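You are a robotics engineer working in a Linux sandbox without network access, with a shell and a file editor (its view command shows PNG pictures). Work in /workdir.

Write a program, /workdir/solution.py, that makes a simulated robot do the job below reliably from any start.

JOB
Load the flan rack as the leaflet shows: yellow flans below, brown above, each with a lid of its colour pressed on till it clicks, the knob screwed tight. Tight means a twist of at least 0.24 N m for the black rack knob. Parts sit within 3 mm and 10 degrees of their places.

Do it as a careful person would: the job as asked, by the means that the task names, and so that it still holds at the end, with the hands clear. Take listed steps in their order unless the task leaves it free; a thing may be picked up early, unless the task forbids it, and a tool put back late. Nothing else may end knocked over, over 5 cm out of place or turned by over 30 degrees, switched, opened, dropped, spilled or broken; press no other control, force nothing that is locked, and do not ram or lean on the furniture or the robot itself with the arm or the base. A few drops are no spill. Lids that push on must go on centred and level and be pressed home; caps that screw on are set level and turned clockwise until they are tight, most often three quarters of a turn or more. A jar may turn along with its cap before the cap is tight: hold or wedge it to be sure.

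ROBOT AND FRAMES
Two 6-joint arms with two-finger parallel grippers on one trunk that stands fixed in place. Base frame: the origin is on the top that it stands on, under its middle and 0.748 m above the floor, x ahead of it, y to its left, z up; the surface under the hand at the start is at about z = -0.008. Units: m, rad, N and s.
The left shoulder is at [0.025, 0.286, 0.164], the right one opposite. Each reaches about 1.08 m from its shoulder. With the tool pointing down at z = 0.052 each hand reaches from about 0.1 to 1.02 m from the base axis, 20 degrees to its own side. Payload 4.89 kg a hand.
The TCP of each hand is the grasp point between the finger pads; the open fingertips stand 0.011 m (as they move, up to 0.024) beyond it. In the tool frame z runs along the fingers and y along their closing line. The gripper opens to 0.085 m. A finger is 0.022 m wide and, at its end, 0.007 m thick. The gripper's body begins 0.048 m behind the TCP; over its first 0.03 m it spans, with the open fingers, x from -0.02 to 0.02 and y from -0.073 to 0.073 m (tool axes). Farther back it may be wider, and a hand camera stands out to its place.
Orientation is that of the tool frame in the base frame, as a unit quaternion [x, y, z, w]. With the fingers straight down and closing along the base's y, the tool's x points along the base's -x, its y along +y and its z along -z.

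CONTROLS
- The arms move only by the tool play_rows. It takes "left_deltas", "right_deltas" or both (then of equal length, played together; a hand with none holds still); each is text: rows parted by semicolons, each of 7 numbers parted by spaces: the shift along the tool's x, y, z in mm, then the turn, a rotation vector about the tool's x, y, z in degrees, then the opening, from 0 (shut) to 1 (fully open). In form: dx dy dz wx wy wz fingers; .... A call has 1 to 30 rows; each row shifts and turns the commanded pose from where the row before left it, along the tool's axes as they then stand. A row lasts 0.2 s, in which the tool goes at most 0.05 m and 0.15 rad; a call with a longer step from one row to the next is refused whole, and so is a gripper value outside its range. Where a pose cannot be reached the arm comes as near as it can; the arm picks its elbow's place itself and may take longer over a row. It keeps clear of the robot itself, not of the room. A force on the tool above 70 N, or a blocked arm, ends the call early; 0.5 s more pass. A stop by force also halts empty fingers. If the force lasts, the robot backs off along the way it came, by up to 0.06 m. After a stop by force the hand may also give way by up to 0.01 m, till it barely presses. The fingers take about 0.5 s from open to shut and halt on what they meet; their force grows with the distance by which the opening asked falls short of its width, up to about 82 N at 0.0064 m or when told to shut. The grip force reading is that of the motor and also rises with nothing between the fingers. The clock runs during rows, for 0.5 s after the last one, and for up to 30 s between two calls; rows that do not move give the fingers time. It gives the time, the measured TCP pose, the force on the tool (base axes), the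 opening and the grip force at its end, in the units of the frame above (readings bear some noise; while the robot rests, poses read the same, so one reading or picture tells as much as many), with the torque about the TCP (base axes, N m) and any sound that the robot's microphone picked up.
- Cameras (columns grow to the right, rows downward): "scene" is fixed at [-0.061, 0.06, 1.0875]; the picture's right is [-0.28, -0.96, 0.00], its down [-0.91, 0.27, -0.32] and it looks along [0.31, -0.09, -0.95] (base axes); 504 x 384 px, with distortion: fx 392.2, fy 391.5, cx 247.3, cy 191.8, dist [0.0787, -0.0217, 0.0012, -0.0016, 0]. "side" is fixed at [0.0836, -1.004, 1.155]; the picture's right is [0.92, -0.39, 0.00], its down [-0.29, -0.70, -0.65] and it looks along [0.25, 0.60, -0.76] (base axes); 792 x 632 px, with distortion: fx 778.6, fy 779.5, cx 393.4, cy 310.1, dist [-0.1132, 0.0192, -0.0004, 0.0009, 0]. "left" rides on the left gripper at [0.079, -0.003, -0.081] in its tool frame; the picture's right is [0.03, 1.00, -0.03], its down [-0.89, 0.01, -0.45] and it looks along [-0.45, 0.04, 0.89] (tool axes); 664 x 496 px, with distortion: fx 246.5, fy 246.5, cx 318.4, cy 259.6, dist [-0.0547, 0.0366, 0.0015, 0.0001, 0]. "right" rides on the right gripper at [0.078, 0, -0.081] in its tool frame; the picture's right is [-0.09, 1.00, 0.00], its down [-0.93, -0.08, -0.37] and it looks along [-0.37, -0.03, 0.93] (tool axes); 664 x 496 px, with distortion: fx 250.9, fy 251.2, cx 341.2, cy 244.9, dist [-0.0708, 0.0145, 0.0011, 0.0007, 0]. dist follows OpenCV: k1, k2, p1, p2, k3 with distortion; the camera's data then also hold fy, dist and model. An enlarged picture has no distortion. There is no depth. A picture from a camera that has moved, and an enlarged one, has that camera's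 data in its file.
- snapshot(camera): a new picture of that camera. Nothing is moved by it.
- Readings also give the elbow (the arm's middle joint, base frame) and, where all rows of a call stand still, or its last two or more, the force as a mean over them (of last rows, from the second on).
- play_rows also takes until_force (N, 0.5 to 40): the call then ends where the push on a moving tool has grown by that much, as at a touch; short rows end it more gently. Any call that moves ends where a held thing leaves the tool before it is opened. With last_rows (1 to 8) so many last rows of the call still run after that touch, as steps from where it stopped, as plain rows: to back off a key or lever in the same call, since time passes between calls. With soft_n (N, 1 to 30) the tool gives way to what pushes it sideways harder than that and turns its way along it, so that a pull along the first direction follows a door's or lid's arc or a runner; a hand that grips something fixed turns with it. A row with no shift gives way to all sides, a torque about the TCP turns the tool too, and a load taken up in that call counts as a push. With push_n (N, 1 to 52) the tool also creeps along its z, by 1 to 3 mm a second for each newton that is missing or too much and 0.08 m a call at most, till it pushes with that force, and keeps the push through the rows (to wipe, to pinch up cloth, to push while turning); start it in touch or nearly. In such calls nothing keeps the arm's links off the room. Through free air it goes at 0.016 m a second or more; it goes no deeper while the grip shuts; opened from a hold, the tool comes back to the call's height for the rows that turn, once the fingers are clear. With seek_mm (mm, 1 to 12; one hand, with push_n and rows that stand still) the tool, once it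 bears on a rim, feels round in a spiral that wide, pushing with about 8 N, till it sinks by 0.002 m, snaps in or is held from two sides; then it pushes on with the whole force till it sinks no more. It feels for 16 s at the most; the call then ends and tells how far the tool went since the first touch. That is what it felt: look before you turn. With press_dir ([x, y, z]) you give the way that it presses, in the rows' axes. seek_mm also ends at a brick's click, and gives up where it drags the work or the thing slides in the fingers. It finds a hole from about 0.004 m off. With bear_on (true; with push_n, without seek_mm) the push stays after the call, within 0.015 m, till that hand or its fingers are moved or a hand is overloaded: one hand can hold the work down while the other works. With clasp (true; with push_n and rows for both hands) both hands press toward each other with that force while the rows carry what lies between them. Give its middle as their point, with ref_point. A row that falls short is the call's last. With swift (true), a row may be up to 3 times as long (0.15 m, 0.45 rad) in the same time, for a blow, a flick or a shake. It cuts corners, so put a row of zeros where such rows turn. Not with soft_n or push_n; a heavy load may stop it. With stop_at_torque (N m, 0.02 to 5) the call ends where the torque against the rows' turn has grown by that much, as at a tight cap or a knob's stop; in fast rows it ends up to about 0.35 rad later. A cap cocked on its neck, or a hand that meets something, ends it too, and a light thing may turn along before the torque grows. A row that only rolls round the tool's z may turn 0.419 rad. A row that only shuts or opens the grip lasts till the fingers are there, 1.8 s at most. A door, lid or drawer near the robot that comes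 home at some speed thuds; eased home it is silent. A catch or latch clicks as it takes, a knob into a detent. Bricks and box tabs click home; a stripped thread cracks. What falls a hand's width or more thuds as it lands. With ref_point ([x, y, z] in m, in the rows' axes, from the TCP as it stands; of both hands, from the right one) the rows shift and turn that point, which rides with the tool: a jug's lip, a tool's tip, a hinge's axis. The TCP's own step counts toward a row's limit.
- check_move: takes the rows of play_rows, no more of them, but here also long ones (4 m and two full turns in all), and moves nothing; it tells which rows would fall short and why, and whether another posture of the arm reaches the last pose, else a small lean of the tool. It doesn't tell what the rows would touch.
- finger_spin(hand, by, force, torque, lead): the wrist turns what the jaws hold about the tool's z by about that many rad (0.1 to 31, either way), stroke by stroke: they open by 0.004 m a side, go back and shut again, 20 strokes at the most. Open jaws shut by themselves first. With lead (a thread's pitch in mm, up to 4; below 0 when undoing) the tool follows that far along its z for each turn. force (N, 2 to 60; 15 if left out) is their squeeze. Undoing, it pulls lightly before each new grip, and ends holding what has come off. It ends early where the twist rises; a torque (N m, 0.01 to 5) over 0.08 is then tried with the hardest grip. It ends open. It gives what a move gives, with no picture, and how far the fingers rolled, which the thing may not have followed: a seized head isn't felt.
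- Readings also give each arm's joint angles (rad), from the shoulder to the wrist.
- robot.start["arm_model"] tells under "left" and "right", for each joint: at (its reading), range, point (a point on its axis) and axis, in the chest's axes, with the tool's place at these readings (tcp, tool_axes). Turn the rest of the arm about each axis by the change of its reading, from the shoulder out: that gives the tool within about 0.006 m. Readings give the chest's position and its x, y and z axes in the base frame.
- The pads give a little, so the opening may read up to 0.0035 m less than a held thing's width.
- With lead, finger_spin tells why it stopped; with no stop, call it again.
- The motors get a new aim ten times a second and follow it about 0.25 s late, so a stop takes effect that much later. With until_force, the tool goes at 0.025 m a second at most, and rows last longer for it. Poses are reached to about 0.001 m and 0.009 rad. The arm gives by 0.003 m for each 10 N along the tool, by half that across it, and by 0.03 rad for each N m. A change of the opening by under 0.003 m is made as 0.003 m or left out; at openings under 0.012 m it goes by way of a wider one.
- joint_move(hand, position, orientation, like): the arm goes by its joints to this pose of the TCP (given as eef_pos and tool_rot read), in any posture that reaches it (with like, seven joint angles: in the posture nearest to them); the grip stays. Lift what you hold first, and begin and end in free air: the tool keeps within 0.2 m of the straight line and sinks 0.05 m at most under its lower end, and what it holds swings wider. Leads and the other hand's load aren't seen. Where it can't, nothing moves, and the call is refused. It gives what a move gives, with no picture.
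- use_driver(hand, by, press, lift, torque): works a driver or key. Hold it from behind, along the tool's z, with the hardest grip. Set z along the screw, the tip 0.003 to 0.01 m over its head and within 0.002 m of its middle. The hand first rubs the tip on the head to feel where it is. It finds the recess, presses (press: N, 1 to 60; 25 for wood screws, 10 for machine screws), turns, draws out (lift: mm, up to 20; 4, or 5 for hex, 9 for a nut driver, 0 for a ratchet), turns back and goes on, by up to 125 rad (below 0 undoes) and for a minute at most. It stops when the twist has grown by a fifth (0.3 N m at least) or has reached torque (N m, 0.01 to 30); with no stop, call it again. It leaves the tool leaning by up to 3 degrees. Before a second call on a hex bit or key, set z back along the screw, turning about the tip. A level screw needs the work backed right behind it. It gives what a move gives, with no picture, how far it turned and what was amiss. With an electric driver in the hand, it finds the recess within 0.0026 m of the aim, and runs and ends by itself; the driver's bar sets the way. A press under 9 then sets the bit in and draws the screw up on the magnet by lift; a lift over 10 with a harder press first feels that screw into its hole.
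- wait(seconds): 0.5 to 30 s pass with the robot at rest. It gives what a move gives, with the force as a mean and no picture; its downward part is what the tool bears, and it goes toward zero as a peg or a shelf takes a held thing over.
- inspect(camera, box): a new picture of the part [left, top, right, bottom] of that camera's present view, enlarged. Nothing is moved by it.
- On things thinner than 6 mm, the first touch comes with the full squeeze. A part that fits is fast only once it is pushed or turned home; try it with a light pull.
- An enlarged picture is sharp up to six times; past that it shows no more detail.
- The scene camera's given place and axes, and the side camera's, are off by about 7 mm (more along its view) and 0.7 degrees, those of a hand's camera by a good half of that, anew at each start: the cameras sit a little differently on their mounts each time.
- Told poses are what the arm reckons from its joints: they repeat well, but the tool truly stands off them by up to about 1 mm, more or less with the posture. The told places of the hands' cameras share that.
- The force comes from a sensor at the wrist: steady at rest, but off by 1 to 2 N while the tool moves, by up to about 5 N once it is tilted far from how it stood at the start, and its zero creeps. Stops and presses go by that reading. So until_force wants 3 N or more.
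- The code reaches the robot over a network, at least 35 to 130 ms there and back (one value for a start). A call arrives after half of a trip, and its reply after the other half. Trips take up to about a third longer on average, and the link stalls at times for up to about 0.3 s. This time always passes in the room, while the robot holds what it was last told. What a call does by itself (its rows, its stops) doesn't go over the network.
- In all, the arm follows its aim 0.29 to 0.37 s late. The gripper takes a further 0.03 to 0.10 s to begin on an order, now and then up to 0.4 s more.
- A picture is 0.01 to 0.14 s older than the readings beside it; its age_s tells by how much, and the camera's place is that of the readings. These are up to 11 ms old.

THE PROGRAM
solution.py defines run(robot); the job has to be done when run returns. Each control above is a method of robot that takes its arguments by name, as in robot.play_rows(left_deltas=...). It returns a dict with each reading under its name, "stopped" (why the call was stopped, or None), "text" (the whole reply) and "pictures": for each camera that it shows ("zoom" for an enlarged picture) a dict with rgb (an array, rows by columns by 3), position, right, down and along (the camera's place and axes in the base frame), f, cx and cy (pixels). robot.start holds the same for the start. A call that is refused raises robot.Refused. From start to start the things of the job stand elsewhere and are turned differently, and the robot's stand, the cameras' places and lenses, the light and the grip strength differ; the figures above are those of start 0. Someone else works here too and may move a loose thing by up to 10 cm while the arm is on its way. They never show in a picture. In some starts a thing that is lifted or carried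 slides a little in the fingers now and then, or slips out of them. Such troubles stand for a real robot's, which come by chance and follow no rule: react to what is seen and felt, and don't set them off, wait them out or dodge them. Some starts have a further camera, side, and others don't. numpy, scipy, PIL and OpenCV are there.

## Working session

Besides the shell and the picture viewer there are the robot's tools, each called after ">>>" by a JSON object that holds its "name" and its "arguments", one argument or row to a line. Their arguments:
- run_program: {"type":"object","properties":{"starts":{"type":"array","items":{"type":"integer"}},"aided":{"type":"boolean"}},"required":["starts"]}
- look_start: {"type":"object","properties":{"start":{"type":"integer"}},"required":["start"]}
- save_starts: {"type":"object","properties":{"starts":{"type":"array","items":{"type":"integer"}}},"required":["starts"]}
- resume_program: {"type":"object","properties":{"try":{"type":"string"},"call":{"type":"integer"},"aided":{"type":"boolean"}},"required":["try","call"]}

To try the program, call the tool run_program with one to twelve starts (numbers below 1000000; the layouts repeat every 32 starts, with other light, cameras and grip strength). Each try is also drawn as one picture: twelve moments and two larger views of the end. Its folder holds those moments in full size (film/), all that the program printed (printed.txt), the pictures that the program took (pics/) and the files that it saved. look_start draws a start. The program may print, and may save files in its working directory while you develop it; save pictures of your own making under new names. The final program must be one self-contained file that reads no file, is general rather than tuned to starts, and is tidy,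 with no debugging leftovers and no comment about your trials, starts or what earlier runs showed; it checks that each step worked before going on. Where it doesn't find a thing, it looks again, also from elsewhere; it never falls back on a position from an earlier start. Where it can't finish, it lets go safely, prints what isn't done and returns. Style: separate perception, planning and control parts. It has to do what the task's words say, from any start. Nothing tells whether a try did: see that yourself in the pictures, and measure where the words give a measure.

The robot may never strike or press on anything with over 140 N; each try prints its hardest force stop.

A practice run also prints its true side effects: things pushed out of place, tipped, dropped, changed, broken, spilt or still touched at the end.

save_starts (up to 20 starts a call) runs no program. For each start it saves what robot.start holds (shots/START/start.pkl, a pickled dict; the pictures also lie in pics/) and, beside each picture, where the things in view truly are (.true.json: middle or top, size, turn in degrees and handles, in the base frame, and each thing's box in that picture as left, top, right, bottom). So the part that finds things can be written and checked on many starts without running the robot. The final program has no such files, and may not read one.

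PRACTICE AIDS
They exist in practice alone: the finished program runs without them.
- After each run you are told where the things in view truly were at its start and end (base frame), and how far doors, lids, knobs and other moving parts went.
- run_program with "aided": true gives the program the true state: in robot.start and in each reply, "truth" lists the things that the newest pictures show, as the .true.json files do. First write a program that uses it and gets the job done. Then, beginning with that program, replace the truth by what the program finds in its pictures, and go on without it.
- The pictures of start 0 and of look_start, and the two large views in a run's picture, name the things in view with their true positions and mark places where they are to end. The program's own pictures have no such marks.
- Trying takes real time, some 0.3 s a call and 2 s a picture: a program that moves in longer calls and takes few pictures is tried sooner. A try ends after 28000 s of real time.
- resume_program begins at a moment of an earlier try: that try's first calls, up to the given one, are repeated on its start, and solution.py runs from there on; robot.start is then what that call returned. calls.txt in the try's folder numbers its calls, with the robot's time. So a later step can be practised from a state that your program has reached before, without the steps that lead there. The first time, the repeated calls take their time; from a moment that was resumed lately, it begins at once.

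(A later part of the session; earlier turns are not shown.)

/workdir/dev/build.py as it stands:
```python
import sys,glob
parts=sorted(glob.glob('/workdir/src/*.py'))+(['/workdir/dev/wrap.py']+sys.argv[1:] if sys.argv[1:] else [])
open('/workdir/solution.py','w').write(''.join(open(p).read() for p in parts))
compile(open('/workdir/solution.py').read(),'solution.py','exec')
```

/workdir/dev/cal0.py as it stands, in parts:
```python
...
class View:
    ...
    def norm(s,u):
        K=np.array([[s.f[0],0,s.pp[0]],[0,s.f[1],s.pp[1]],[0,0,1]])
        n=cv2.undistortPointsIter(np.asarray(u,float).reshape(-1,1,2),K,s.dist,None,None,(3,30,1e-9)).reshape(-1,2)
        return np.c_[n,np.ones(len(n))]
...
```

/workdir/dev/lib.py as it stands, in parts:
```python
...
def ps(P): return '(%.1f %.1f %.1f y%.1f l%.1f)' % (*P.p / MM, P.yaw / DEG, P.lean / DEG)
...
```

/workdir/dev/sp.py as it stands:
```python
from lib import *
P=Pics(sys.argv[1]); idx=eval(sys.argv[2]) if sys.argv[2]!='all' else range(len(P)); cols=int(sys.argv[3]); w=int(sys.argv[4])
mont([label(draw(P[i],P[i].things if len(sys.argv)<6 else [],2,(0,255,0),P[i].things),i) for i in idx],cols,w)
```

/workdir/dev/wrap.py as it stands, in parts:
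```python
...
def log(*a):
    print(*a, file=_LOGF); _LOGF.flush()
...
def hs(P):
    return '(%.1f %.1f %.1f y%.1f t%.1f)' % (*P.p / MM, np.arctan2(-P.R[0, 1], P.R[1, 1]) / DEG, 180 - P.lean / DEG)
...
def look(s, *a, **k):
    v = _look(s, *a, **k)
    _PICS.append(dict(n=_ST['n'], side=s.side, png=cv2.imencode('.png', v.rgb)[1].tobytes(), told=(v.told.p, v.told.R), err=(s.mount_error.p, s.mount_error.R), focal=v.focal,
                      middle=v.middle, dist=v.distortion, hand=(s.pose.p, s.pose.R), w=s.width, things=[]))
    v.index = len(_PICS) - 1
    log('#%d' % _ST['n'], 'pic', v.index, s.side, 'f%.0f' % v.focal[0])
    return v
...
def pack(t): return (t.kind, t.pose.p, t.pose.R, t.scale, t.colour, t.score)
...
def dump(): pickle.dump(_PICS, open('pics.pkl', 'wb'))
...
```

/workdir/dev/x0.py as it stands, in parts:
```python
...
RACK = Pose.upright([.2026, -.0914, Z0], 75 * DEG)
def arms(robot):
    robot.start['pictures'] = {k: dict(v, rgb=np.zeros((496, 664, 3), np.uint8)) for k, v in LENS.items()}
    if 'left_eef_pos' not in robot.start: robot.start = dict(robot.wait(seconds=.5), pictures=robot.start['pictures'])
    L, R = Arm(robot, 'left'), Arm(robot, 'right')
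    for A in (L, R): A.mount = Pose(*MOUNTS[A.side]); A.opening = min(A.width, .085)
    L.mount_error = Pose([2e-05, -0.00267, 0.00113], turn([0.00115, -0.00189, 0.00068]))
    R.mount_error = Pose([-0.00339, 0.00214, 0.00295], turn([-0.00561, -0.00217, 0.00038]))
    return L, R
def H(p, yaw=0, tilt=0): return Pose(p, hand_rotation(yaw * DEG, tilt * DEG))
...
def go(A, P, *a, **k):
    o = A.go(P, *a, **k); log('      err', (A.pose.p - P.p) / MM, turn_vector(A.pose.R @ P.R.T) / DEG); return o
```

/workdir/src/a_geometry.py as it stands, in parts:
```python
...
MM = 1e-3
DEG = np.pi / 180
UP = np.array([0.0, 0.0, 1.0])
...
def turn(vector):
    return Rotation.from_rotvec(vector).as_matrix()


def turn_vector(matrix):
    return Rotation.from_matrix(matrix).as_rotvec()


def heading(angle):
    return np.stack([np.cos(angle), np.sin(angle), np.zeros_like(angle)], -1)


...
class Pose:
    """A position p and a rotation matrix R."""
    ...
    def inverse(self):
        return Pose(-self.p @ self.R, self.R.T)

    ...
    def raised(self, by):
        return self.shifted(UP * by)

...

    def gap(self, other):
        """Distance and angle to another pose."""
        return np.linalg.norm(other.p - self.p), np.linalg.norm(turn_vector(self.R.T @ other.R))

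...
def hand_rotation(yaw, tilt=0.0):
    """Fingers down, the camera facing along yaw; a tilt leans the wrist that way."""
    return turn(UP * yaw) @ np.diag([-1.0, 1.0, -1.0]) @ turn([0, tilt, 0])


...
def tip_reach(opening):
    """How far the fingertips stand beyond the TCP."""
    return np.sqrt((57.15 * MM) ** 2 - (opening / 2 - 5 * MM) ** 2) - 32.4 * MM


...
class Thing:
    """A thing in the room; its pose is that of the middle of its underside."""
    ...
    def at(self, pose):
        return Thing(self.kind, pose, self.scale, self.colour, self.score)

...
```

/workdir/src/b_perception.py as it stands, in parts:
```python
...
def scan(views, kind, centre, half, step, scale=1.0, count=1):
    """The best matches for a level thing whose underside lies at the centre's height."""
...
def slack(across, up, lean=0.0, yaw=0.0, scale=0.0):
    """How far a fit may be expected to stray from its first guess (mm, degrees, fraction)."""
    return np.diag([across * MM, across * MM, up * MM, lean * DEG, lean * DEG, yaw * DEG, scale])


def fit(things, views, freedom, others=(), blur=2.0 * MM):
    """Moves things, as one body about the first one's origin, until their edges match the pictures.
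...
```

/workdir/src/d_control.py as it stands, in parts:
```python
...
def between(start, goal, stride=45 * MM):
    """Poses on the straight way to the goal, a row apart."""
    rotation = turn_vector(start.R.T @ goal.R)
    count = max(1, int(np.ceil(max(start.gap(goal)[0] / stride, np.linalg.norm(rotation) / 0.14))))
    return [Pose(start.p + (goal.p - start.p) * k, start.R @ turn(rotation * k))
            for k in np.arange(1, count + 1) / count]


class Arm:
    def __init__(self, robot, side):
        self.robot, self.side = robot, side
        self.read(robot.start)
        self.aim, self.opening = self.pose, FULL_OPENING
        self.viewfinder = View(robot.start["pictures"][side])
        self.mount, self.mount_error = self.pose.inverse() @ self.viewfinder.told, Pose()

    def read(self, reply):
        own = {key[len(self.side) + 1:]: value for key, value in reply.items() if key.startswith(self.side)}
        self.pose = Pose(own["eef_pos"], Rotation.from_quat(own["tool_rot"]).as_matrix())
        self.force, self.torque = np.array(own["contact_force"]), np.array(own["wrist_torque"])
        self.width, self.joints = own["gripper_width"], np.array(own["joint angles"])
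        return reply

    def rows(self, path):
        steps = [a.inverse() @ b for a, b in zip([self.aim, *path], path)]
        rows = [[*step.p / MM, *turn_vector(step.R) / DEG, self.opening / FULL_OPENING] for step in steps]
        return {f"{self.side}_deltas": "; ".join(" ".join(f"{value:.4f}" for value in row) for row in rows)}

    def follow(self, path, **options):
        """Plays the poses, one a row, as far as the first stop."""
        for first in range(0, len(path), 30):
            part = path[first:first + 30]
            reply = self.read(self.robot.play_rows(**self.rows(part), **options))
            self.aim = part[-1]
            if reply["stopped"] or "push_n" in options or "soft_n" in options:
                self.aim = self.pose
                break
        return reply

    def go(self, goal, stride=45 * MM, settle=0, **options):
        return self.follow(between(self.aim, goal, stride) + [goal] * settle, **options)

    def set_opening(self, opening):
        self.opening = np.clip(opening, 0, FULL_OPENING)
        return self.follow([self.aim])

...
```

View /workdir/dev/m.png

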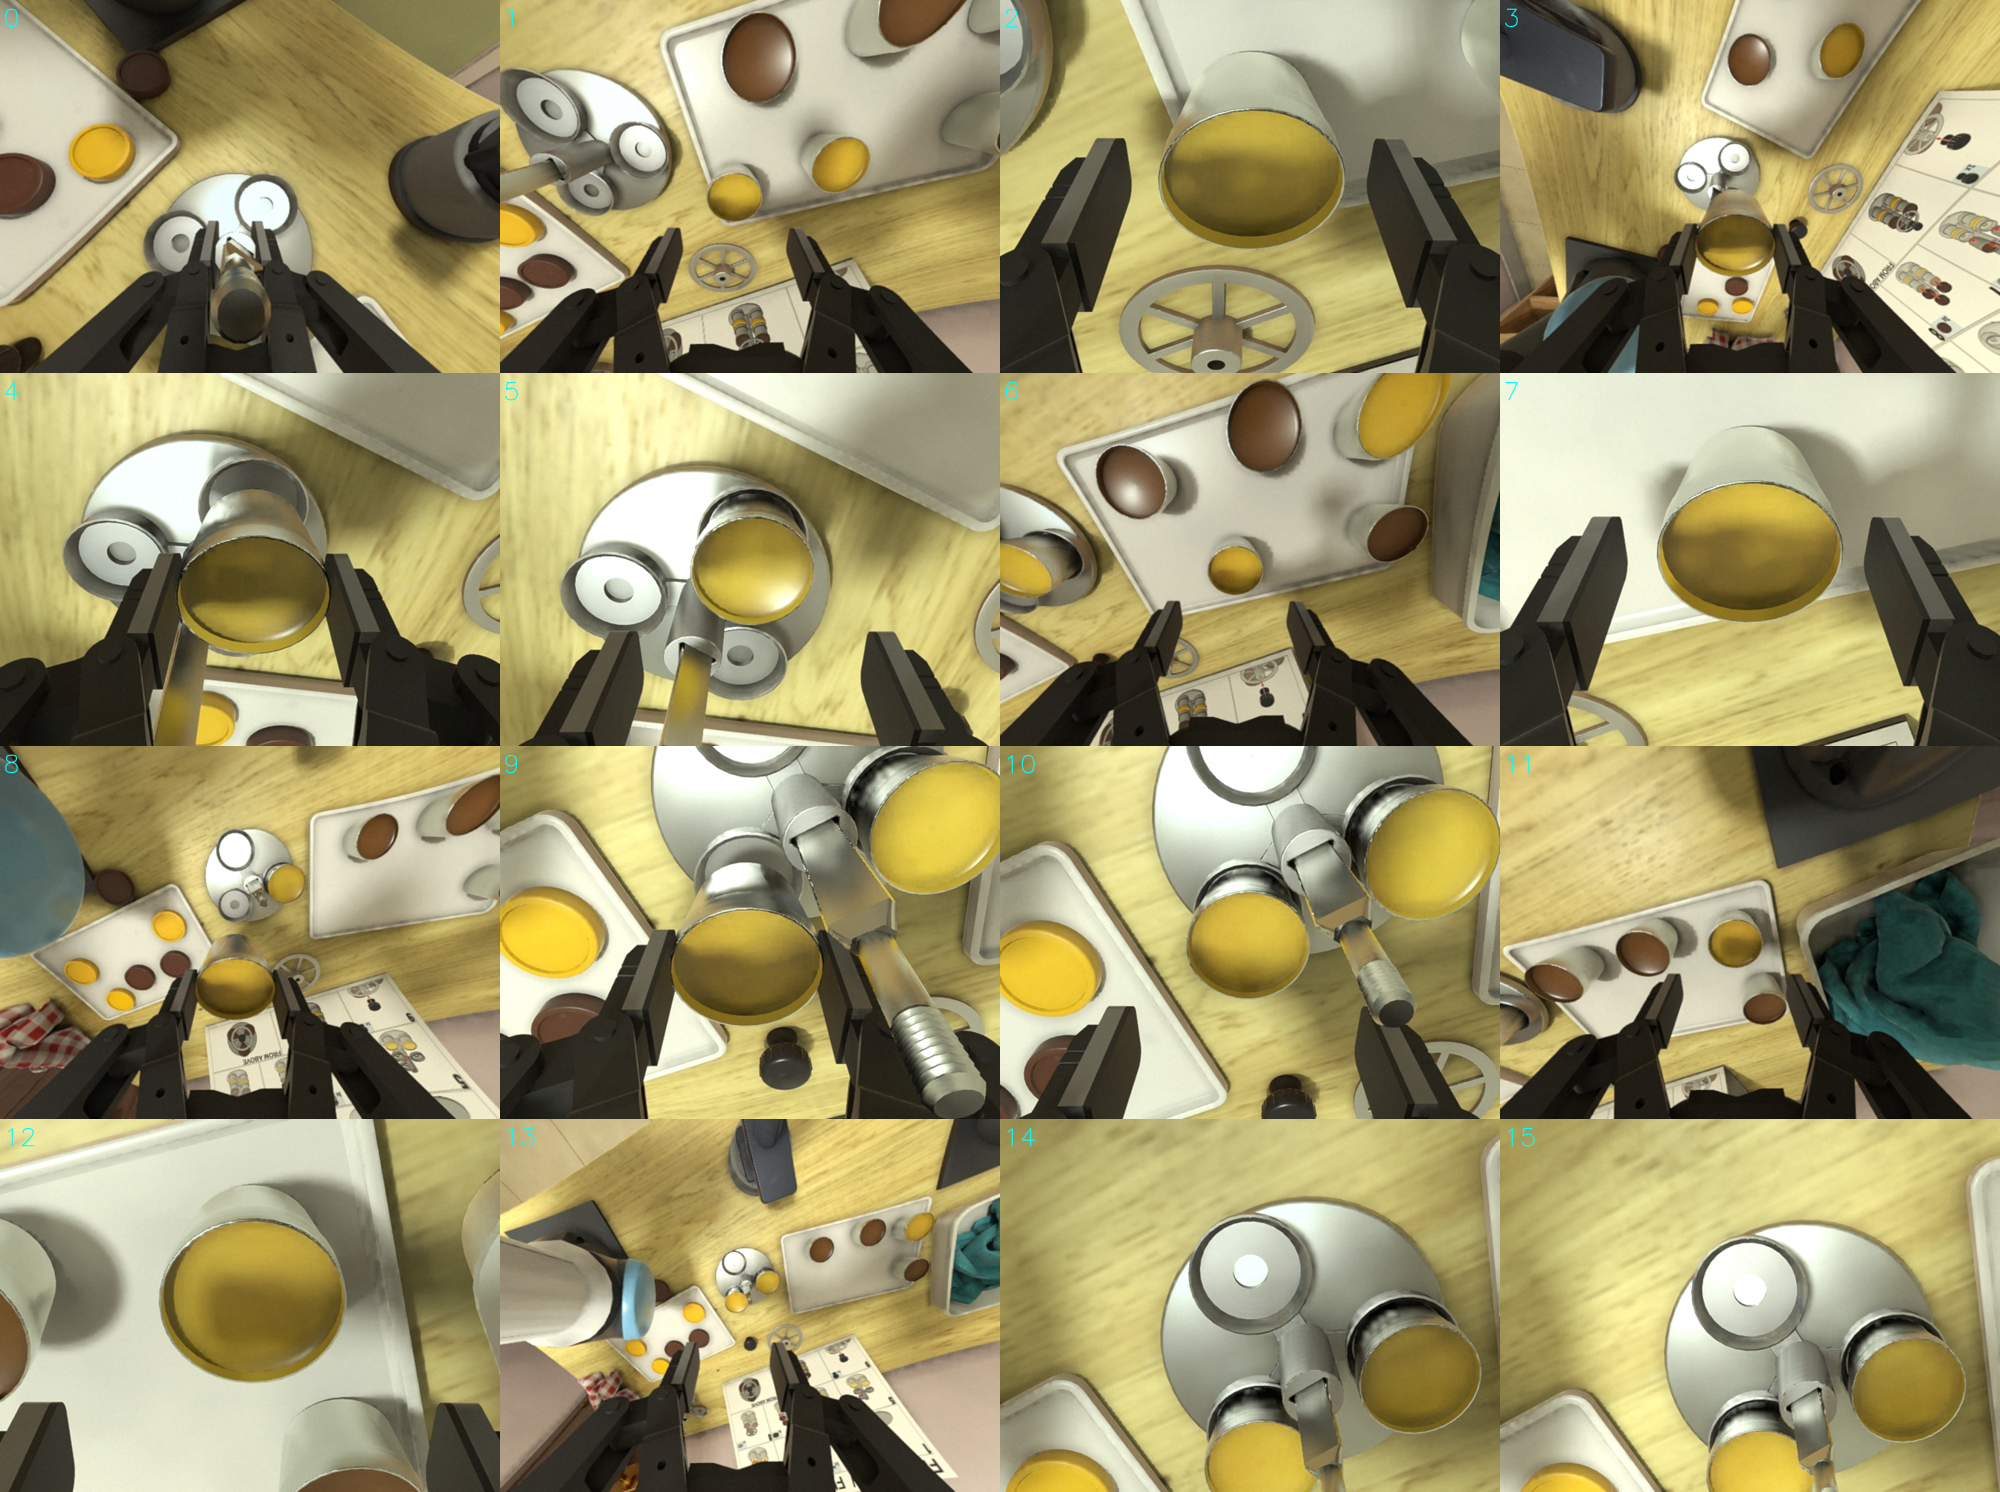

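```bash
cd /workdir && cat > src/c_planning.py <<'E'


# ======================================================================================
# Planning: reach, clearance, grasps and routes
# ======================================================================================

SHOULDER = np.array([0.06, -0.42, 0.164])
UPPER_ARM, FOREARM, WRIST_OFFSET, WRIST_LINK, HAND_LENGTH = 0.425, 0.392, 0.1335, 0.1, 0.242
MIRROR = {"right": np.array([1, 1, 1]), "left": np.array([1, -1, 1])}


def posture(side, pose):
    """Joint angles and the places of shoulder, elbow and wrist joints for a pose; None out of reach."""
    mirror = MIRROR[side]
    x_axis, z_axis = pose.R[:, 0] * mirror, pose.R[:, 2] * mirror
    wrist = pose.p * mirror - HAND_LENGTH * z_axis - SHOULDER
    if np.hypot(*wrist[:2]) < WRIST_OFFSET + 0.02:
        return None
    swing = np.arctan2(wrist[1], wrist[0]) - np.arcsin(WRIST_OFFSET / np.hypot(*wrist[:2]))
    ahead, inward = heading(swing), heading(swing + np.pi / 2)
    pitch = np.arctan2(-z_axis @ ahead, -z_axis[2])
    link = np.cos(pitch) * ahead - np.sin(pitch) * UP
    end = wrist - WRIST_LINK * link - WRIST_OFFSET * inward
    cosine = (end @ end - UPPER_ARM ** 2 - FOREARM ** 2) / (2 * UPPER_ARM * FOREARM)
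    if abs(cosine) > 1:
        return None
    bend = np.arccos(cosine)
    lift = np.arctan2(end @ ahead, end[2]) - np.arctan2(FOREARM * np.sin(bend), UPPER_ARM + FOREARM * cosine)
    roll = np.arctan2(np.cross(x_axis, link) @ z_axis, -x_axis @ link)
    angles = np.array([swing, lift, bend, lift + bend - pitch, np.pi / 2 - np.arcsin(z_axis @ inward), roll])
    elbow = UPPER_ARM * (np.sin(lift) * ahead + np.cos(lift) * UP)
    return angles, (np.array([elbow, end, end + WRIST_OFFSET * inward, wrist]) + SHOULDER) * mirror
E
cat > dev/t6.py <<'E'
from lib import *
for e in pickle.load(open('/workdir/runs/006_start0/log.pkl','rb'))[::4]:
    print(e['side'],posture(e['side'],Pose(e['p'],Rotation.from_quat(e['q']).as_matrix()))[0],np.array(e['j']))
for z in (.2,.112,.05): print(posture('left',Pose([.205,.261,z],hand_rotation(-20*DEG)))[0])
for y in (-20,-50,-80,-110,-140): print(y,[posture('left',Pose([.205,.261,.05],hand_rotation(y*DEG,t*DEG)))[0][2].round(2) for t in (10,20,30,40)])
E
python dev/t6.py; sed -n 56,60p runs/008_start0/calls.txt
cat >> dev/x0.py <<'E'
def flan(L, x, y, cup, yaw, level=0, pyaw=-20, tilt=0, sq=2.5):
    F = Thing('flan', Pose([x, y, Z0 + .006]), S)
    L.opening = .066
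    def G(): 
        Rr = hand_rotation(pyaw * DEG, tilt * DEG); return Pose(F.top - UP * .005 - Rr[:, 2] * .014, Rr)
    go(L, G().raised(.19)); go(L, G().raised(.06), settle=2); v1 = L.look()
    F, = scan([v1], 'flan', F.pose.p, .06, .001, S)
    F, = fit([F], [v1], slack(3, 1)); log(ps(F.pose), F.score)
    go(L, G(), .02, settle=2)
    L.set_opening(.05 * S - sq * MM); held = L.pose.inverse() @ F.pose
    go(L, L.aim.raised(.19), .03)
    seat = RACK.p + heading(cup * DEG) * .044 * S + UP * (.0141 + .0538 * level) * S
    Rr = hand_rotation(yaw * DEG, tilt * DEG); g = Pose(seat - Rr @ held.p, Rr)
    go(L, g.raised(.18 - .054 * level), .03)
    go(L, g.raised(.03), .03, settle=2); v = L.look(seat + UP * .05, .07)
    F = F.at(L.pose @ held); log(ps(F.pose)); F, = fit([F], [v], slack(1, 1, 3)); log(ps(F.pose), F.score)
    go(L, g.raised(-.004), .003, until_force=4)
    L.set_opening(.064)
    go(L, g.raised(.18 - .054 * level))
def lid_to(R, x, y, z, cup, yaw, level=0, sq=3, off=(0, 0, 0), pyaw=0, tilt=0):
    D = Thing('lid', Pose([x, y, Z0 + z]), S); R.opening = .072
    def G():
        Rr = hand_rotation(pyaw * DEG, tilt * DEG); low = Rr @ [-.011, 0, tip_reach(.056)]
        c = Rr @ [-.009 * (tilt > 10), 0, tip_reach(.056)]
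        return Pose(D.pose.p + UP * .0025 - [c[0], c[1], low[2]], Rr)
    go(R, G().raised(.2)); go(R, G().raised(.05), settle=2); v1 = R.look(D.pose.p, .05)
    go(R, G(), .02, settle=2); v2 = R.look(D.pose.p, .045)
    D, = fit([D], [v1, v2], slack(2, .5)); log(ps(D.pose), D.score)
    R.set_opening(.0554 * S - sq * MM); held = R.pose.inverse() @ D.pose; held.p[1] = 0
    go(R, R.aim.raised(.2), .03)
    seat = RACK.p + heading(cup * DEG) * .044 * S + UP * (.0141 + .0413 - .008 + .0538 * level) * S
    Rr = hand_rotation(yaw * DEG, tilt * DEG); g = Pose(seat - Rr @ held.p, Rr)
    go(R, g.raised(.16 - .054 * level), .03)
    go(R, g.raised(.06), .03, settle=2); v = R.look(seat + UP * .04, .06)
    D = D.at(R.pose @ held); log(ps(D.pose)); D, = fit([D], [v], slack(1, .5)); log(ps(D.pose), D.score); held = R.pose.inverse() @ D.pose
    F = Thing('flan', Pose(seat - UP * .0333 * S), S); log(ps(F.pose)); F, = fit([F], [v], slack(2, .5), [D]); log(ps(F.pose), F.score)
    _PICS[-1]['things'] = [pack(D), pack(F)]
    g = Pose(F.top - UP * .008 * S - Rr @ held.p + np.array(off) * MM, Rr); log('seat', hs(g))
    go(R, g.raised(.012), .02, settle=2)
    return g, F
E
cat > dev/x3.py <<'E'
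@spied
def run(robot):
    _ST['n'] = 58
    L, R = arms(robot)
    flan(L, .2951, .2659, 195, -20)
    go(L, H([.38, .35, .3]))
    g, F = lid_to(R, .2435, -.2404, .006, -45, 135 - 30)
    go(R, g.raised(-.004), .001, until_force=3); R.follow([R.aim] * 2); R.look(F.top, .05)
    R.set_opening(.07); R.look(F.top, .05)
    go(R, R.aim.raised(.03)); R.set_opening(0)
    go(R, g, .002, until_force=3); R.look(F.top, .05)
    for i in range(8):
        go(R, R.aim.raised(-.0015), settle=2)
    go(R, g.raised(.04)); R.set_opening(.07); go(R, g.raised(.015), settle=2); R.look(F.top, .05); go(R, g.raised(.16))
    g, F = lid_to(R, .3723, -.4043, .006, 195, 15 + 30, sq=5)
    R.follow([R.aim] * 15, push_n=15); R.look(F.top, .05)
    R.follow([R.aim] * 15, push_n=30); R.look(F.top, .05)
    R.set_opening(.07); go(R, g.raised(.015), settle=2); R.look(F.top, .05); go(R, g.raised(.16))
    g, F = lid_to(R, .3187, -.2598, .006, 75, -105 + 30, off=(2, 0, 0))
    go(R, g.raised(-.004), .001, until_force=3); R.follow([R.aim] * 2); R.look(F.top, .05)
    R.set_opening(.07); R.look(F.top, .05)
    go(R, R.aim.raised(.03)); R.set_opening(.02)
    go(R, g, .002, until_force=3)
    R.follow([R.aim] * 15, push_n=40)
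    go(R, g.raised(.04)); R.set_opening(.07); go(R, g.raised(.015), settle=2); R.look(F.top, .05); go(R, g.raised(.16))
E
python dev/build.py dev/x0.py dev/x3.py
```

```text
right [-0.03 -0.18  1.75  1.31  1.58 -0.03] [-0.04 -0.18  0.    1.75  1.31  1.58 -0.04]
right [ 0.39 -0.37  2.12  1.89  1.68 -2.5 ] [ 0.38 -0.37  0.    2.12  1.89  1.68 -2.5 ]
right [ 0.35 -0.26  2.08  1.88  1.23  1.76] [ 0.35 -0.26  0.    2.08  1.88  1.23  1.76]
left [ 0.26 -0.23  1.97  1.64  1.91 -1.29] [ 0.26 -0.23  0.    1.97  1.64  1.91 -1.29]
left [ 0.61 -0.3   2.17  2.03  1.61  0.25] [ 0.61 -0.3   0.    2.17  2.03  1.61  0.25]
[ 0.16 -0.86  2.43  1.57  1.57 -0.19]
[ 0.16 -0.82  2.65  1.83  1.57 -0.19]
[ 0.16 -0.68  2.79  2.12  1.57 -0.19]
-20 [np.float64(2.7), np.float64(2.6), np.float64(2.51), np.float64(2.42)]
-50 [np.float64(2.69), np.float64(2.59), np.float64(2.49), np.float64(2.4)]
-80 [np.float64(2.72), np.float64(2.63), np.float64(2.54), np.float64(2.46)]
-110 [np.float64(2.76), np.float64(2.71), np.float64(2.66), np.float64(2.59)]
-140 [np.float64(2.82), np.float64(2.82), np.float64(2.82), np.float64(2.79)]
56 93.1 s play_rows
57 93.2 s inspect
58 94.6 s play_rows
59 97.3 s play_rows
60 98.9 s play_rows
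```

>>> {"name": "resume_program", "arguments": {
  "try": "008_start0",
  "call": 58
}}

```text
start 0: the program ran to its end; ended at 232 s after 90 calls; force stops 0; side effects: none; picture: runs/009_start0/film.png
truly, at the start (base frame, m): rack foot middle [0.203, -0.091, 0.068], turned 105.0 degrees; three-cup tier middle [0.462, 0.255, 0.02], turned -86.0 degrees; three-cup tier middle [0.574, -0.408, 0.02], turned -52.0 degrees; egg flan middle [0.205, 0.262, 0.019], turned 29.0 degrees; egg flan middle [0.281, 0.122, 0.019], turned -82.0 degrees; egg flan middle [0.28, 0.024, 0.019], turned 142.0 degrees; coffee flan middle [0.295, 0.266, 0.019], turned 0.0 degrees; coffee flan middle [0.186, 0.176, 0.019], turned -45.0 degrees; coffee flan middle [0.186, 0.075, 0.019], turned 97.0 degrees; spoked lid guard middle [0.412, -0.04, 0.001], turned -81.0 degrees; yellow flan lid middle [0.289, -0.437, 0.004], turned -125.0 degrees; yellow flan lid middle [0.372, -0.404, 0.004], turned 75.0 degrees; yellow flan lid middle [0.244, -0.24, 0.004], turned -85.0 degrees; brown flan lid middle [0.33, -0.338, 0.004], turned -141.0 degrees; brown flan lid middle [0.163, -0.299, -0.002], turned -7.0 degrees; brown flan lid middle [0.319, -0.259, 0.004], turned 110.0 degrees
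truly, at the end (base frame, m): rack foot middle [0.203, -0.091, 0.068], turned 105.0 degrees; three-cup tier middle [0.212, -0.099, 0.031], turned -136.0 degrees; three-cup tier middle [0.574, -0.408, 0.02], turned -52.0 degrees; egg flan middle [0.205, 0.262, 0.019], turned 29.0 degrees; egg flan middle [0.235, -0.123, 0.029], turned -78.0 degrees; egg flan middle [0.217, -0.047, 0.029], turned 92.0 degrees; coffee flan middle [0.16, -0.102, 0.029], turned -1.0 degrees; coffee flan middle [0.186, 0.176, 0.019], turned -45.0 degrees; coffee flan middle [0.186, 0.075, 0.019], turned 97.0 degrees; spoked lid guard middle [0.412, -0.04, 0.001], turned -81.0 degrees; yellow flan lid middle [0.29, -0.438, 0.004], turned -126.0 degrees; yellow flan lid middle [0.16, -0.102, 0.048], turned 117.0 degrees; yellow flan lid middle [0.235, -0.123, 0.048], turned 20.0 degrees; brown flan lid middle [0.332, -0.34, 0.004], turned -141.0 degrees; brown flan lid middle [0.163, -0.299, -0.002], turned -7.0 degrees; brown flan lid middle [0.217, -0.047, 0.048], turned 35.0 degrees
```

```bash
cd /workdir && cat runs/009_start0/dev.txt | grep -v "err \[\|pic " | cut -c1-260 | sed 's/ \+/ /g; s/\[ /[/g' | sed -n '17,200p'; cd dev && python sp.py 009 "[3,4,5,6,7,8,12,13,14,18,19,20]" 4 500
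```

```text
#75 t126 right=5 (243.6 -240.8 20.2 y-0.0 t0.1) F [-0.2 -0.5 0.3] T [0.08 -0.02 0.01] w71.8 g0 
(243.7 -239.9 -2.3 y0.0 l0.0) 0.6795542002967938
#77 t127 right=1 (243.6 -240.9 20.3 y-0.0 t0.1) F [0.2 -0.5 -0.1] T [0.06 0.04 -0.01] w56.2 g20 
#78 t129 right=7 (243.7 -240.6 220.1 y-0.0 t0.0) F [-0.4 -0.1 -0.4] T [0.02 -0.05 0. ] w56.2 g20 
#79 t133 right=14 (234.5 -123.7 223.1 y104.8 t0.2) F [0. -0.6 0.2] T [0.09 -0.01 -0.01] w56.2 g20 
#80 t135 right=6 (234.7 -123.5 123.1 y104.7 t0.2) F [-0.3 -0.2 -0.1] T [0.02 -0.04 0.01] w56.2 g20 
(234.7 -123.2 100.5 y104.7 l0.3)
(234.5 -123.1 100.5 y104.7 l0.3) 0.7590460197463181
(234.5 -123.3 6.4 y0.0 l0.0)
(234.1 -124.8 6.6 y0.0 l0.0) 0.8344781161541069
seat (234.3 -125.2 63.3 y105.0 t0.0)
#82 t137 right=5 (234.7 -125.3 75.4 y104.7 t0.2) F [0.5 -0.6 0.5] T [0.09 0.07 0.01] w56.2 g19 
#83 t139 right=16 until_force=3 (234.3 -124.7 70.3 y104.7 t0.2) F [-0.2 -0.6 0. ] T [0.08 -0.01 0.02] w56.2 g20 STOP<row 8 (right hand): touch ~> 
#84 t140 right=2 (234.3 -124.7 70.4 y104.7 t0.2) F [-0.1 -0.3 -0.1] T [0.04 0. 0.01] w56.2 g19 
#86 t142 right=1 (234.2 -124.7 70.4 y105.2 t0.2) F [0.4 -0.9 -0.1] T [0.13 0.07 0.01] w70.3 g0 
#88 t143 right=1 (234.4 -124.8 100.2 y105.2 t0.3) F [-1.1 -0.6 -0.4] T [0.08 -0.15 0. ] w70.3 g0 
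#89 t144 right=1 (234.4 -124.8 100.2 y105.3 t0.2) F [-0.6 -0.6 -0.3] T [0.08 -0.09 0. ] w0.0 g48 
#90 t148 right=19 until_force=3 (234.6 -124.4 78.7 y105.3 t0.3) F [0. 0.7 1.6] T [-0.07 -0.02 0. ] w0.0 g71 STOP<row 14 (right hand): touch ~> 
#92 t149 right=3 (234.6 -124.4 78.6 y105.3 t0.3) F [0. 0.4 2.9] T [-0.06 0.02 0.01] w0.0 g72 
#93 t150 right=3 (235.0 -124.1 78.3 y105.2 t0.3) F [-0.5 -0.2 8.2] T [-0.07 0.04 0. ] w0.0 g72 
#94 t152 right=3 (235.1 -124.7 77.3 y105.3 t0.2) F [-1.4 -0.2 8.5] T [0.03 0.03 0.01] w0.0 g72 heard: snap {'heard': 'snap'}
#95 t153 right=3 (235.3 -124.4 77.2 y105.3 t0.2) F [-2.5 -1.6 11.8] T [-0.01 0.03 0. ] w0.0 g72 
#96 t155 right=3 (235.1 -124.3 77.0 y105.3 t0.2) F [-1.2 -1. 16.7] T [-0.04 -0.02 0.01] w0.0 g72 
#97 t156 right=3 (235.5 -124.2 77.0 y105.3 t0.1) F [-2.8 -1. 19.8] T [0.02 0.12 0.01] w0.0 g71 
#98 t158 right=3 (235.5 -123.8 76.6 y105.3 t0.2) F [-2.5 -2.7 24.9] T [0.03 0.05 0.01] w0.0 g72 
#99 t159 right=3 (235.6 -123.6 76.6 y105.3 t0.2) F [-3. -3.2 28. ] T [-0.04 0.05 0.01] w0.0 g72 
#100 t160 right=1 (233.6 -126.3 103.0 y105.0 t0.2) F [-0.5 -0.7 -0.1] T [0.08 -0.05 -0.01] w0.0 g48 
#101 t161 right=1 (233.5 -126.3 103.4 y105.0 t0.2) F [-0.3 -0.3 -0.4] T [0.02 -0.04 0. ] w69.9 g0 
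#102 t163 right=3 (234.3 -125.7 78.3 y105.0 t0.2) F [0. -0.1 0.1] T [0.01 -0.01 0. ] w69.9 g0 
#104 t164 right=4 (234.4 -125.8 223.2 y105.0 t0.3) F [-0.7 0. -0.1] T [0. -0.09 0. ] w69.9 g0 
#105 t168 right=14 (373.3 -405.7 219.6 y0.1 t0.5) F [-0.3 -0.4 0. ] T [0.05 -0.03 0. ] w73.0 g0 
#106 t170 right=6 (372.2 -404.9 69.4 y0.2 t0.4) F [0. -0.7 0.1] T [0.09 0.01 0. ] w73.0 g0 
#108 t172 right=5 (372.6 -405.0 19.0 y0.2 t0.4) F [-0.3 -0.1 0.5] T [0.02 -0.03 0.01] w73.0 g0 
(371.5 -403.6 -2.1 y0.0 l0.0) 0.689840132249556
#110 t173 right=1 (372.6 -405.0 19.2 y0.2 t0.4) F [0.1 0. 0.6] T [0. 0.02 0.01] w55.9 g39 
#111 t176 right=7 (372.8 -404.9 219.0 y0.2 t0.4) F [-0.6 0. -0.7] T [0. -0.07 -0.01] w55.9 g40 
#112 t179 right=13 (160.2 -103.4 221.6 y45.0 t0.2) F [-0.5 -0.8 -0.3] T [0.13 -0.07 -0.01] w55.9 g39 
#113 t181 right=6 (161.0 -102.8 122.4 y44.9 t0.2) F [0. -0.5 0.2] T [0.07 0.01 -0.01] w55.9 g39 
(160.3 -103.4 101.1 y44.7 l0.2)
(160.1 -103.6 100.9 y44.7 l0.2) 0.7353671085831301
(159.1 -103.1 6.4 y0.0 l0.0)
(158.9 -104.0 6.6 y0.0 l0.0) 0.8066048547130831
seat (159.8 -103.1 62.2 y45.0 t0.0)
#115 t183 right=5 (160.7 -103.7 74.2 y44.9 t0.2) F [0.5 -0.3 0.2] T [0.05 0.08 0. ] w55.9 g39 
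#116 t187 right=15 push_n=15 (160.7 -103.0 62.7 y44.9 t0.2) F [-1.3 -1.6 14.5] T [0. 0.08 0. ] w55.9 g40 
#118 t191 right=15 push_n=30 (160.9 -102.4 62.4 y44.9 t0.2) F [-2.1 -4.3 31.9] T [-0.11 0.13 -0.01] w55.9 g40 
#120 t193 right=1 (160.9 -102.4 62.7 y44.9 t0.2) F [0. -0.3 -0.4] T [0.05 0.01 0.01] w69.9 g0 
#121 t194 right=3 (159.4 -104.2 66.9 y44.9 t0.2) F [-0.1 -0.2 0. ] T [0.03 -0.01 0. ] w69.9 g0 
#123 t196 right=4 (158.8 -105.4 211.4 y44.9 t0.3) F [0. -0.8 -0.8] T [0.12 0. -0.01] w69.9 g0 
#124 t198 right=6 (318.3 -261.4 209.7 y0.1 t0.2) F [-0.7 -0.1 0.5] T [-0.01 -0.06 0. ] w73.3 g0 
#125 t200 right=6 (317.8 -261.4 59.9 y0.1 t0.3) F [-0.1 -0.3 0.7] T [0.05 0. 0. ] w73.3 g0 
#127 t203 right=5 (318.8 -260.9 13.5 y0.1 t0.0) F [-2.7 -0.3 15.7] T [0.09 0.06 -0.01] w71.8 g6 
(319.3 -259.7 -2.0 y0.0 l0.0) 0.5236410818409117
#129 t204 right=1 (319.6 -260.4 17.7 y0.1 t0.1) F [-2.8 0.4 25.9] T [0.05 0.18 -0.01] w56.6 g23 
#130 t206 right=7 (319.0 -261.1 209.9 y0.1 t0.0) F [-0.1 0.2 -0.5] T [-0.02 0.01 0. ] w56.6 g22 
#131 t209 right=10 (214.4 -49.7 209.6 y-75.0 t0.4) F [-0.3 -1. -0.1] T [0.15 -0.03 -0.01] w56.6 g22 
#132 t211 right=6 (213.9 -49.9 109.8 y-74.9 t0.2) F [-0.4 -0.7 0.6] T [0.1 -0.05 0.01] w56.6 g21 
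(213.8 -49.5 90.1 y-75.0 l0.3)
(214.1 -51.2 90.0 y-75.0 l0.3) 0.7130057246894463
(214.3 -47.9 6.4 y0.0 l0.0)
(214.2 -48.0 6.5 y0.0 l0.0) 0.694847252293005
seat (216.0 -46.6 60.4 y-75.0 t0.0)
#134 t213 right=5 (215.4 -48.0 62.9 y-74.9 t0.2) F [-1. -0.6 4.3] T [-0.04 0.02 -0.01] w56.6 g22 
#135 t214 right=16 until_force=3 (215.4 -48.0 62.5 y-74.9 t0.2) F [-0.3 -0.3 0.4] T [0.08 -0.02 0.01] w56.6 g22 STOP<row 3 (right hand): touch ~> 
#136 t216 right=2 (215.4 -48.0 62.7 y-74.9 t0.3) F [-0.5 -0.2 0.3] T [0.07 -0.02 0.02] w56.6 g22 
#138 t217 right=1 (215.4 -48.0 62.7 y-74.9 t0.3) F [-0.1 -0.2 0.3] T [0.04 0. 0.01] w70.7 g0 
#140 t218 right=1 (215.1 -48.4 92.8 y-74.9 t0.1) F [0. -0.4 -0.7] T [0.06 0.01 -0.01] w70.7 g0 
#141 t220 right=1 (215.1 -48.4 92.8 y-74.9 t0.3) F [0. -0.2 -0.7] T [0.02 0. -0.01] w20.5 g0 
#142 t222 right=17 until_force=3 (215.6 -47.3 77.5 y-74.9 t0.3) F [-0.5 0. 0.9] T [0.01 -0.06 0.01] w20.5 g0 STOP<row 10 (right hand): touch ~> 
#143 t226 right=15 push_n=40 (215.9 -46.2 76.2 y-75.0 t0.5) F [-5.9 -4.5 39.2] T [-0.31 0.41 -0.03] w18.6 g4 
#144 t227 right=1 (215.8 -47.3 86.3 y-75.0 t0.3) F [0.2 -0.5 -0.5] T [0.06 0.04 0. ] w21.3 g1 STOP<row 1 (right hand): the held thing left the tool; the commanded pose is now the measured one> 
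#145 t228 right=1 (215.8 -47.3 86.5 y-75.0 t0.4) F [-0.1 -0.6 -0.3] T [0.09 0.01 0. ] w70.7 g0 
#146 t230 right=3 (216.1 -47.2 75.7 y-75.0 t0.3) F [0.1 -0.5 0.4] T [0.08 0.01 0.01] w70.7 g0 
#148 t232 right=4 (216.4 -46.3 219.8 y-75.0 t0.0) F [-0.3 -0.3 -0.5] T [0.04 -0.03 0. ] w70.7 g0 
```

View /workdir/dev/m.png

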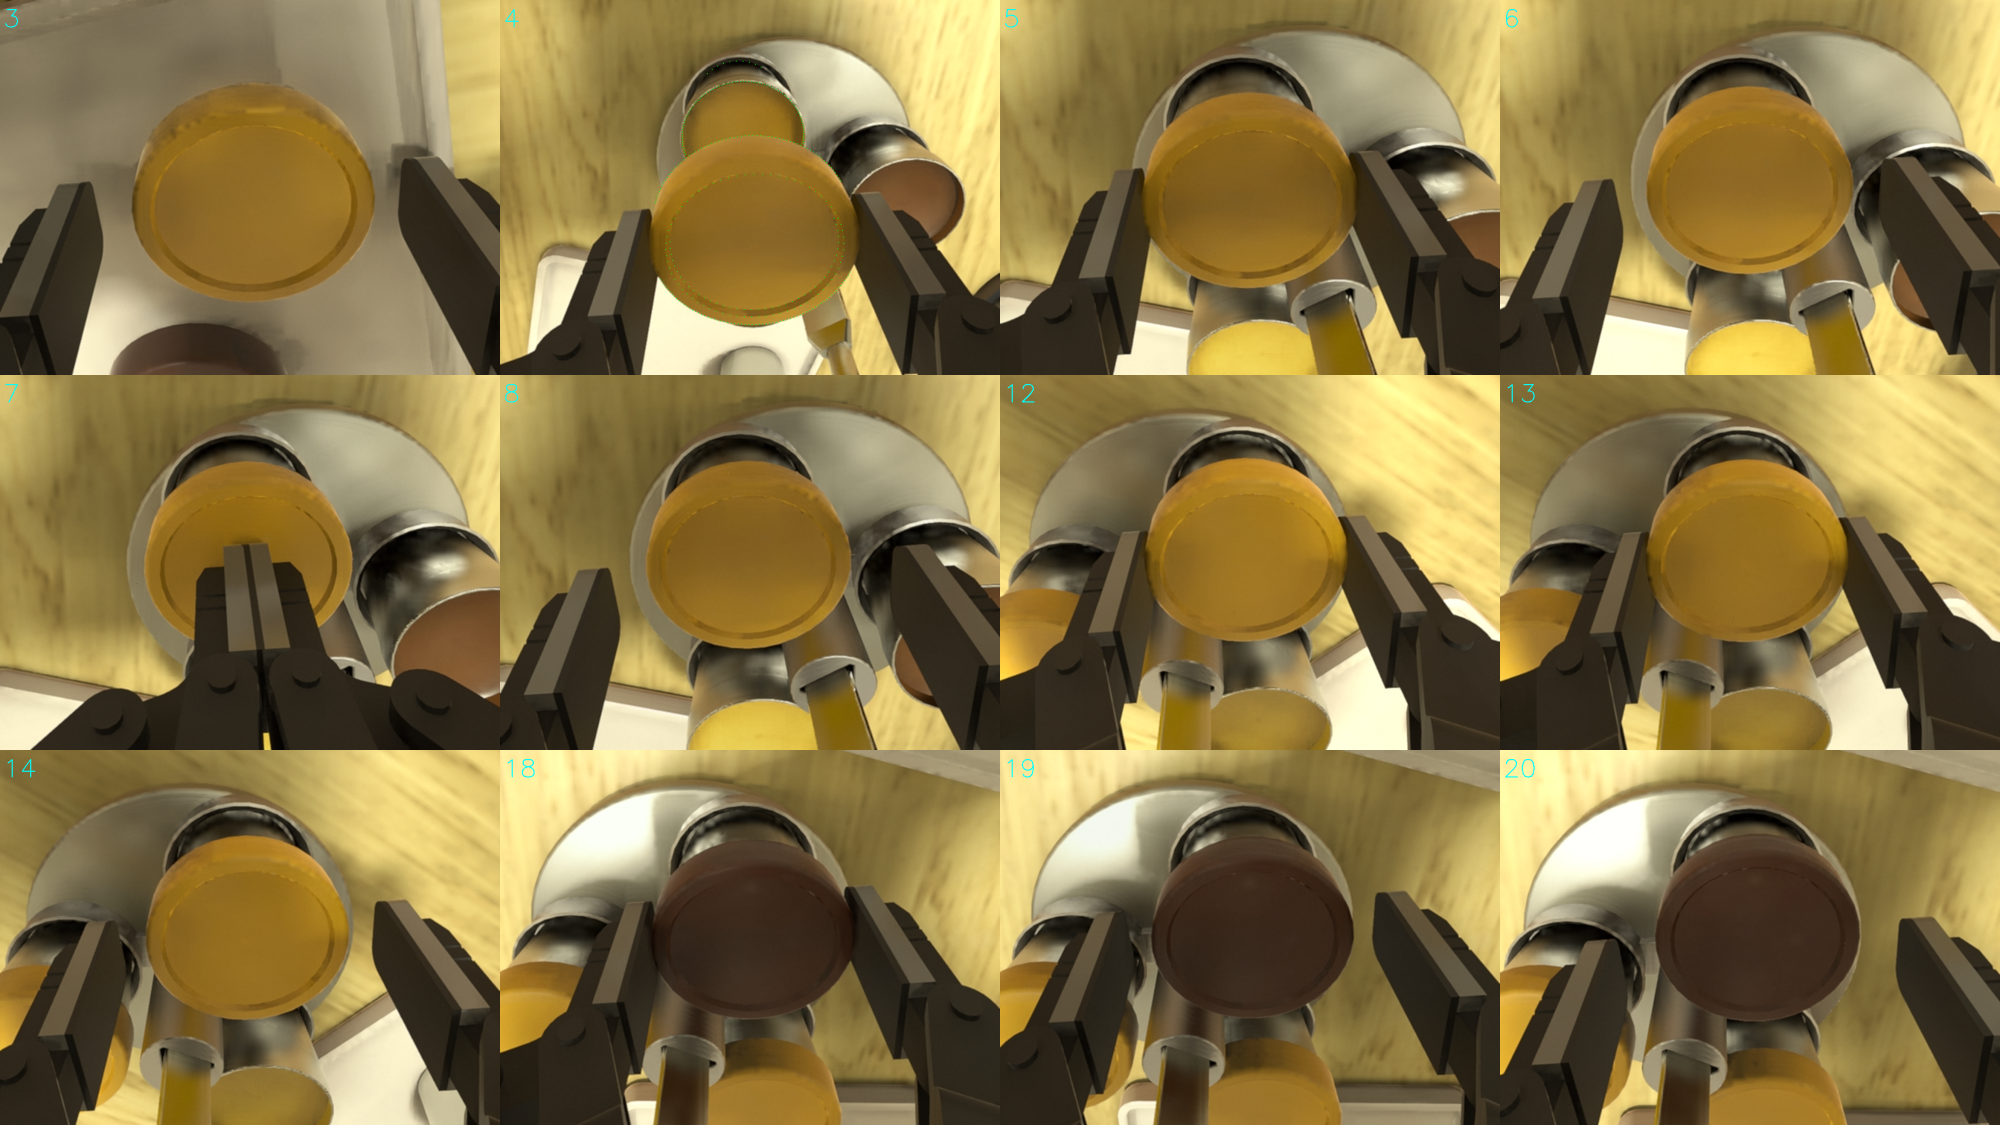

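```bash
cd /workdir && python - <<'E'
s=open('src/d_control.py').read()
old=s[s.index("            self.aim = part[-1]\n"):s.index("        return reply\n\n    def go")]
new='''            self.track(part[-1], reply["stopped"])
            if reply["stopped"]:
                break
'''
s=s.replace(old,new).replace('''    def go(self''','''    def track(self, aim, stopped):
        """Keeps the reckoning of the commanded pose in step with the readings."""
        distance, angle = aim.gap(self.pose)
        if not stopped and np.linalg.norm(self.force) > 6:
            self.aim = aim
        else:
            self.aim = aim.toward(self.pose, 1.0 if stopped or distance > 1.5 * MM or angle > 0.8 * DEG else 0.3)

    def go(self''')
s=s.replace(s[s.index("    rotation = turn_vector(start.R.T"):s.index("\n\nclass Arm")],'''    distance, angle = start.gap(goal)
    count = max(1, int(np.ceil(max(distance / stride, angle / 0.14))))
    return [start.toward(goal, k / count) for k in range(1, count + 1)]
''')
open('src/d_control.py','w').write(s)
s=open('src/a_geometry.py').read()
s=s.replace('''    def gap(self''','''    def toward(self, other, share):
        return Pose(self.p + (other.p - self.p) * share, self.R @ turn(turn_vector(self.R.T @ other.R) * share))

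    def gap(self''')
open('src/a_geometry.py','w').write(s)
E
cat > dev/x4.py <<'E'
@spied
def run(robot):
    L, R = arms(robot)
    go(L, H([.36, .36, .30], -10)); go(R, H([.36, -.36, .30], 10))
    rng = np.random.default_rng(int(abs(robot.start['left_eef_pos'][0]) * 1e4)); out = []
    for i in range(160):
        A, sg = ((R, 1), (L, -1))[i % 2]
        r = rng.uniform(.12, .27); b = rng.uniform(-20, 100); tilt = rng.choice([0, 0, 15, 30, 45]); yaw = b + rng.uniform(-70, 50) if tilt else b - 30 + rng.uniform(-160, 160)
        if tilt == 0: r = rng.uniform(.19, .28)
        if i == 1: r, b, tilt, yaw = .215, 47.6, 0, 20
        pts = [H(((SHOULDER + heading((11 + (b - 11) * k) * DEG) * .305) * [1, sg, 0]) + UP * .3, sg * (10 + (yaw - 10) * k), tilt * k) for k in (.25, .5, .75, 1)]
        p = (SHOULDER + heading(b * DEG) * r) * [1, sg, 0]
        pts += [H(p + UP * z, sg * yaw, tilt) for z in np.arange(.25, 0, -.015)]
        o = robot.r.check_move(**A.rows(pts))
        out.append((A.side, r, b, yaw, tilt, [(q.p, q.R) for q in pts], o['text']))
    pickle.dump(out, open('reach.pkl', 'wb'))
E
python dev/build.py dev/x0.py dev/x4.py
```

```text
(no output)
```

>>> {"name": "run_program", "arguments": {
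  "starts": [0]
}}

```text
start 0: the program ran to its end; ended at 22 s after 162 calls; force stops 0; side effects: none; picture: runs/010_start0/film.png
truly, at the start (base frame, m): rack foot middle [0.203, -0.091, 0.068], turned 105.0 degrees; three-cup tier middle [0.462, 0.255, 0.02], turned -86.0 degrees; three-cup tier middle [0.574, -0.408, 0.02], turned -52.0 degrees; egg flan middle [0.205, 0.262, 0.019], turned 29.0 degrees; egg flan middle [0.281, 0.122, 0.019], turned -82.0 degrees; egg flan middle [0.28, 0.024, 0.019], turned 142.0 degrees; coffee flan middle [0.295, 0.266, 0.019], turned 0.0 degrees; coffee flan middle [0.186, 0.176, 0.019], turned -45.0 degrees; coffee flan middle [0.186, 0.075, 0.019], turned 97.0 degrees; spoked lid guard middle [0.412, -0.04, 0.001], turned -81.0 degrees; yellow flan lid middle [0.289, -0.437, 0.004], turned -125.0 degrees; yellow flan lid middle [0.372, -0.404, 0.004], turned 75.0 degrees; yellow flan lid middle [0.244, -0.24, 0.004], turned -85.0 degrees; brown flan lid middle [0.33, -0.338, 0.004], turned -141.0 degrees; brown flan lid middle [0.163, -0.299, -0.002], turned -7.0 degrees; brown flan lid middle [0.319, -0.259, 0.004], turned 110.0 degrees
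truly, at the end (base frame, m): rack foot middle [0.203, -0.091, 0.068], turned 105.0 degrees; three-cup tier middle [0.462, 0.255, 0.02], turned -86.0 degrees; three-cup tier middle [0.574, -0.408, 0.02], turned -52.0 degrees; egg flan middle [0.205, 0.262, 0.019], turned 29.0 degrees; egg flan middle [0.281, 0.122, 0.019], turned -82.0 degrees; egg flan middle [0.28, 0.024, 0.019], turned 142.0 degrees; coffee flan middle [0.295, 0.266, 0.019], turned 0.0 degrees; coffee flan middle [0.186, 0.176, 0.019], turned -45.0 degrees; coffee flan middle [0.186, 0.075, 0.019], turned 97.0 degrees; spoked lid guard middle [0.412, -0.04, 0.001], turned -81.0 degrees; yellow flan lid middle [0.289, -0.437, 0.004], turned -125.0 degrees; yellow flan lid middle [0.372, -0.404, 0.004], turned 75.0 degrees; yellow flan lid middle [0.244, -0.24, 0.004], turned -85.0 degrees; brown flan lid middle [0.33, -0.338, 0.004], turned -141.0 degrees; brown flan lid middle [0.163, -0.299, -0.002], turned -7.0 degrees; brown flan lid middle [0.319, -0.259, 0.004], turned 110.0 degrees
```

```bash
cd /workdir && cat > dev/t7.py <<'E'
from lib import *
O=pickle.load(open('/workdir/runs/010_start0/reach.pkl','rb'))
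print(O[1][-1]); 
from collections import Counter
print(Counter(re.sub(r'[-\d.]+','N',o[-1])[:150] for o in O).most_common(6))
import matplotlib; matplotlib.use('Agg')
E
python dev/t7.py
```

```text
left hand would fall short: row 15, 16, 17, 18, 19, 20, 21 (row 15: the arm would meet the robot's body; short by 0.013 m and 0.0 rad; no clear posture reaches the last pose from here; it does with the tool turned by [0.087, 0.244, 0.0] rad about the base axes)
[('every row is in reach', 87), ("left hand would fall short: row N, N, N (row N: the arm would meet the robot's body; short by N m and N rad; no clear posture reaches the last pose fr", 10), ("right hand would fall short: row N, N, N (row N: the arm would meet the robot's body; short by N m and N rad; no clear posture reaches the last pose f", 7), ("left hand would fall short: row N, N, N, N (row N: the arm would meet the robot's body; short by N m and N rad; another posture of the arm reaches the", 6), ("right hand would fall short: row N (row N: the arm would meet the robot's body; short by N m and N rad; no clear posture reaches the last pose from he", 6), ("right hand would fall short: row N, N, N, N (row N: the arm would meet the robot's body; short by N m and N rad; another posture of the arm reaches th", 4)]Traceback (most recent call last):
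  File "/workdir/dev/t7.py", line 6, in <module>
    import matplotlib; matplotlib.use('Agg')
    ^^^^^^^^^^^^^^^^^
ModuleNotFoundError: No module named 'matplotlib'
```

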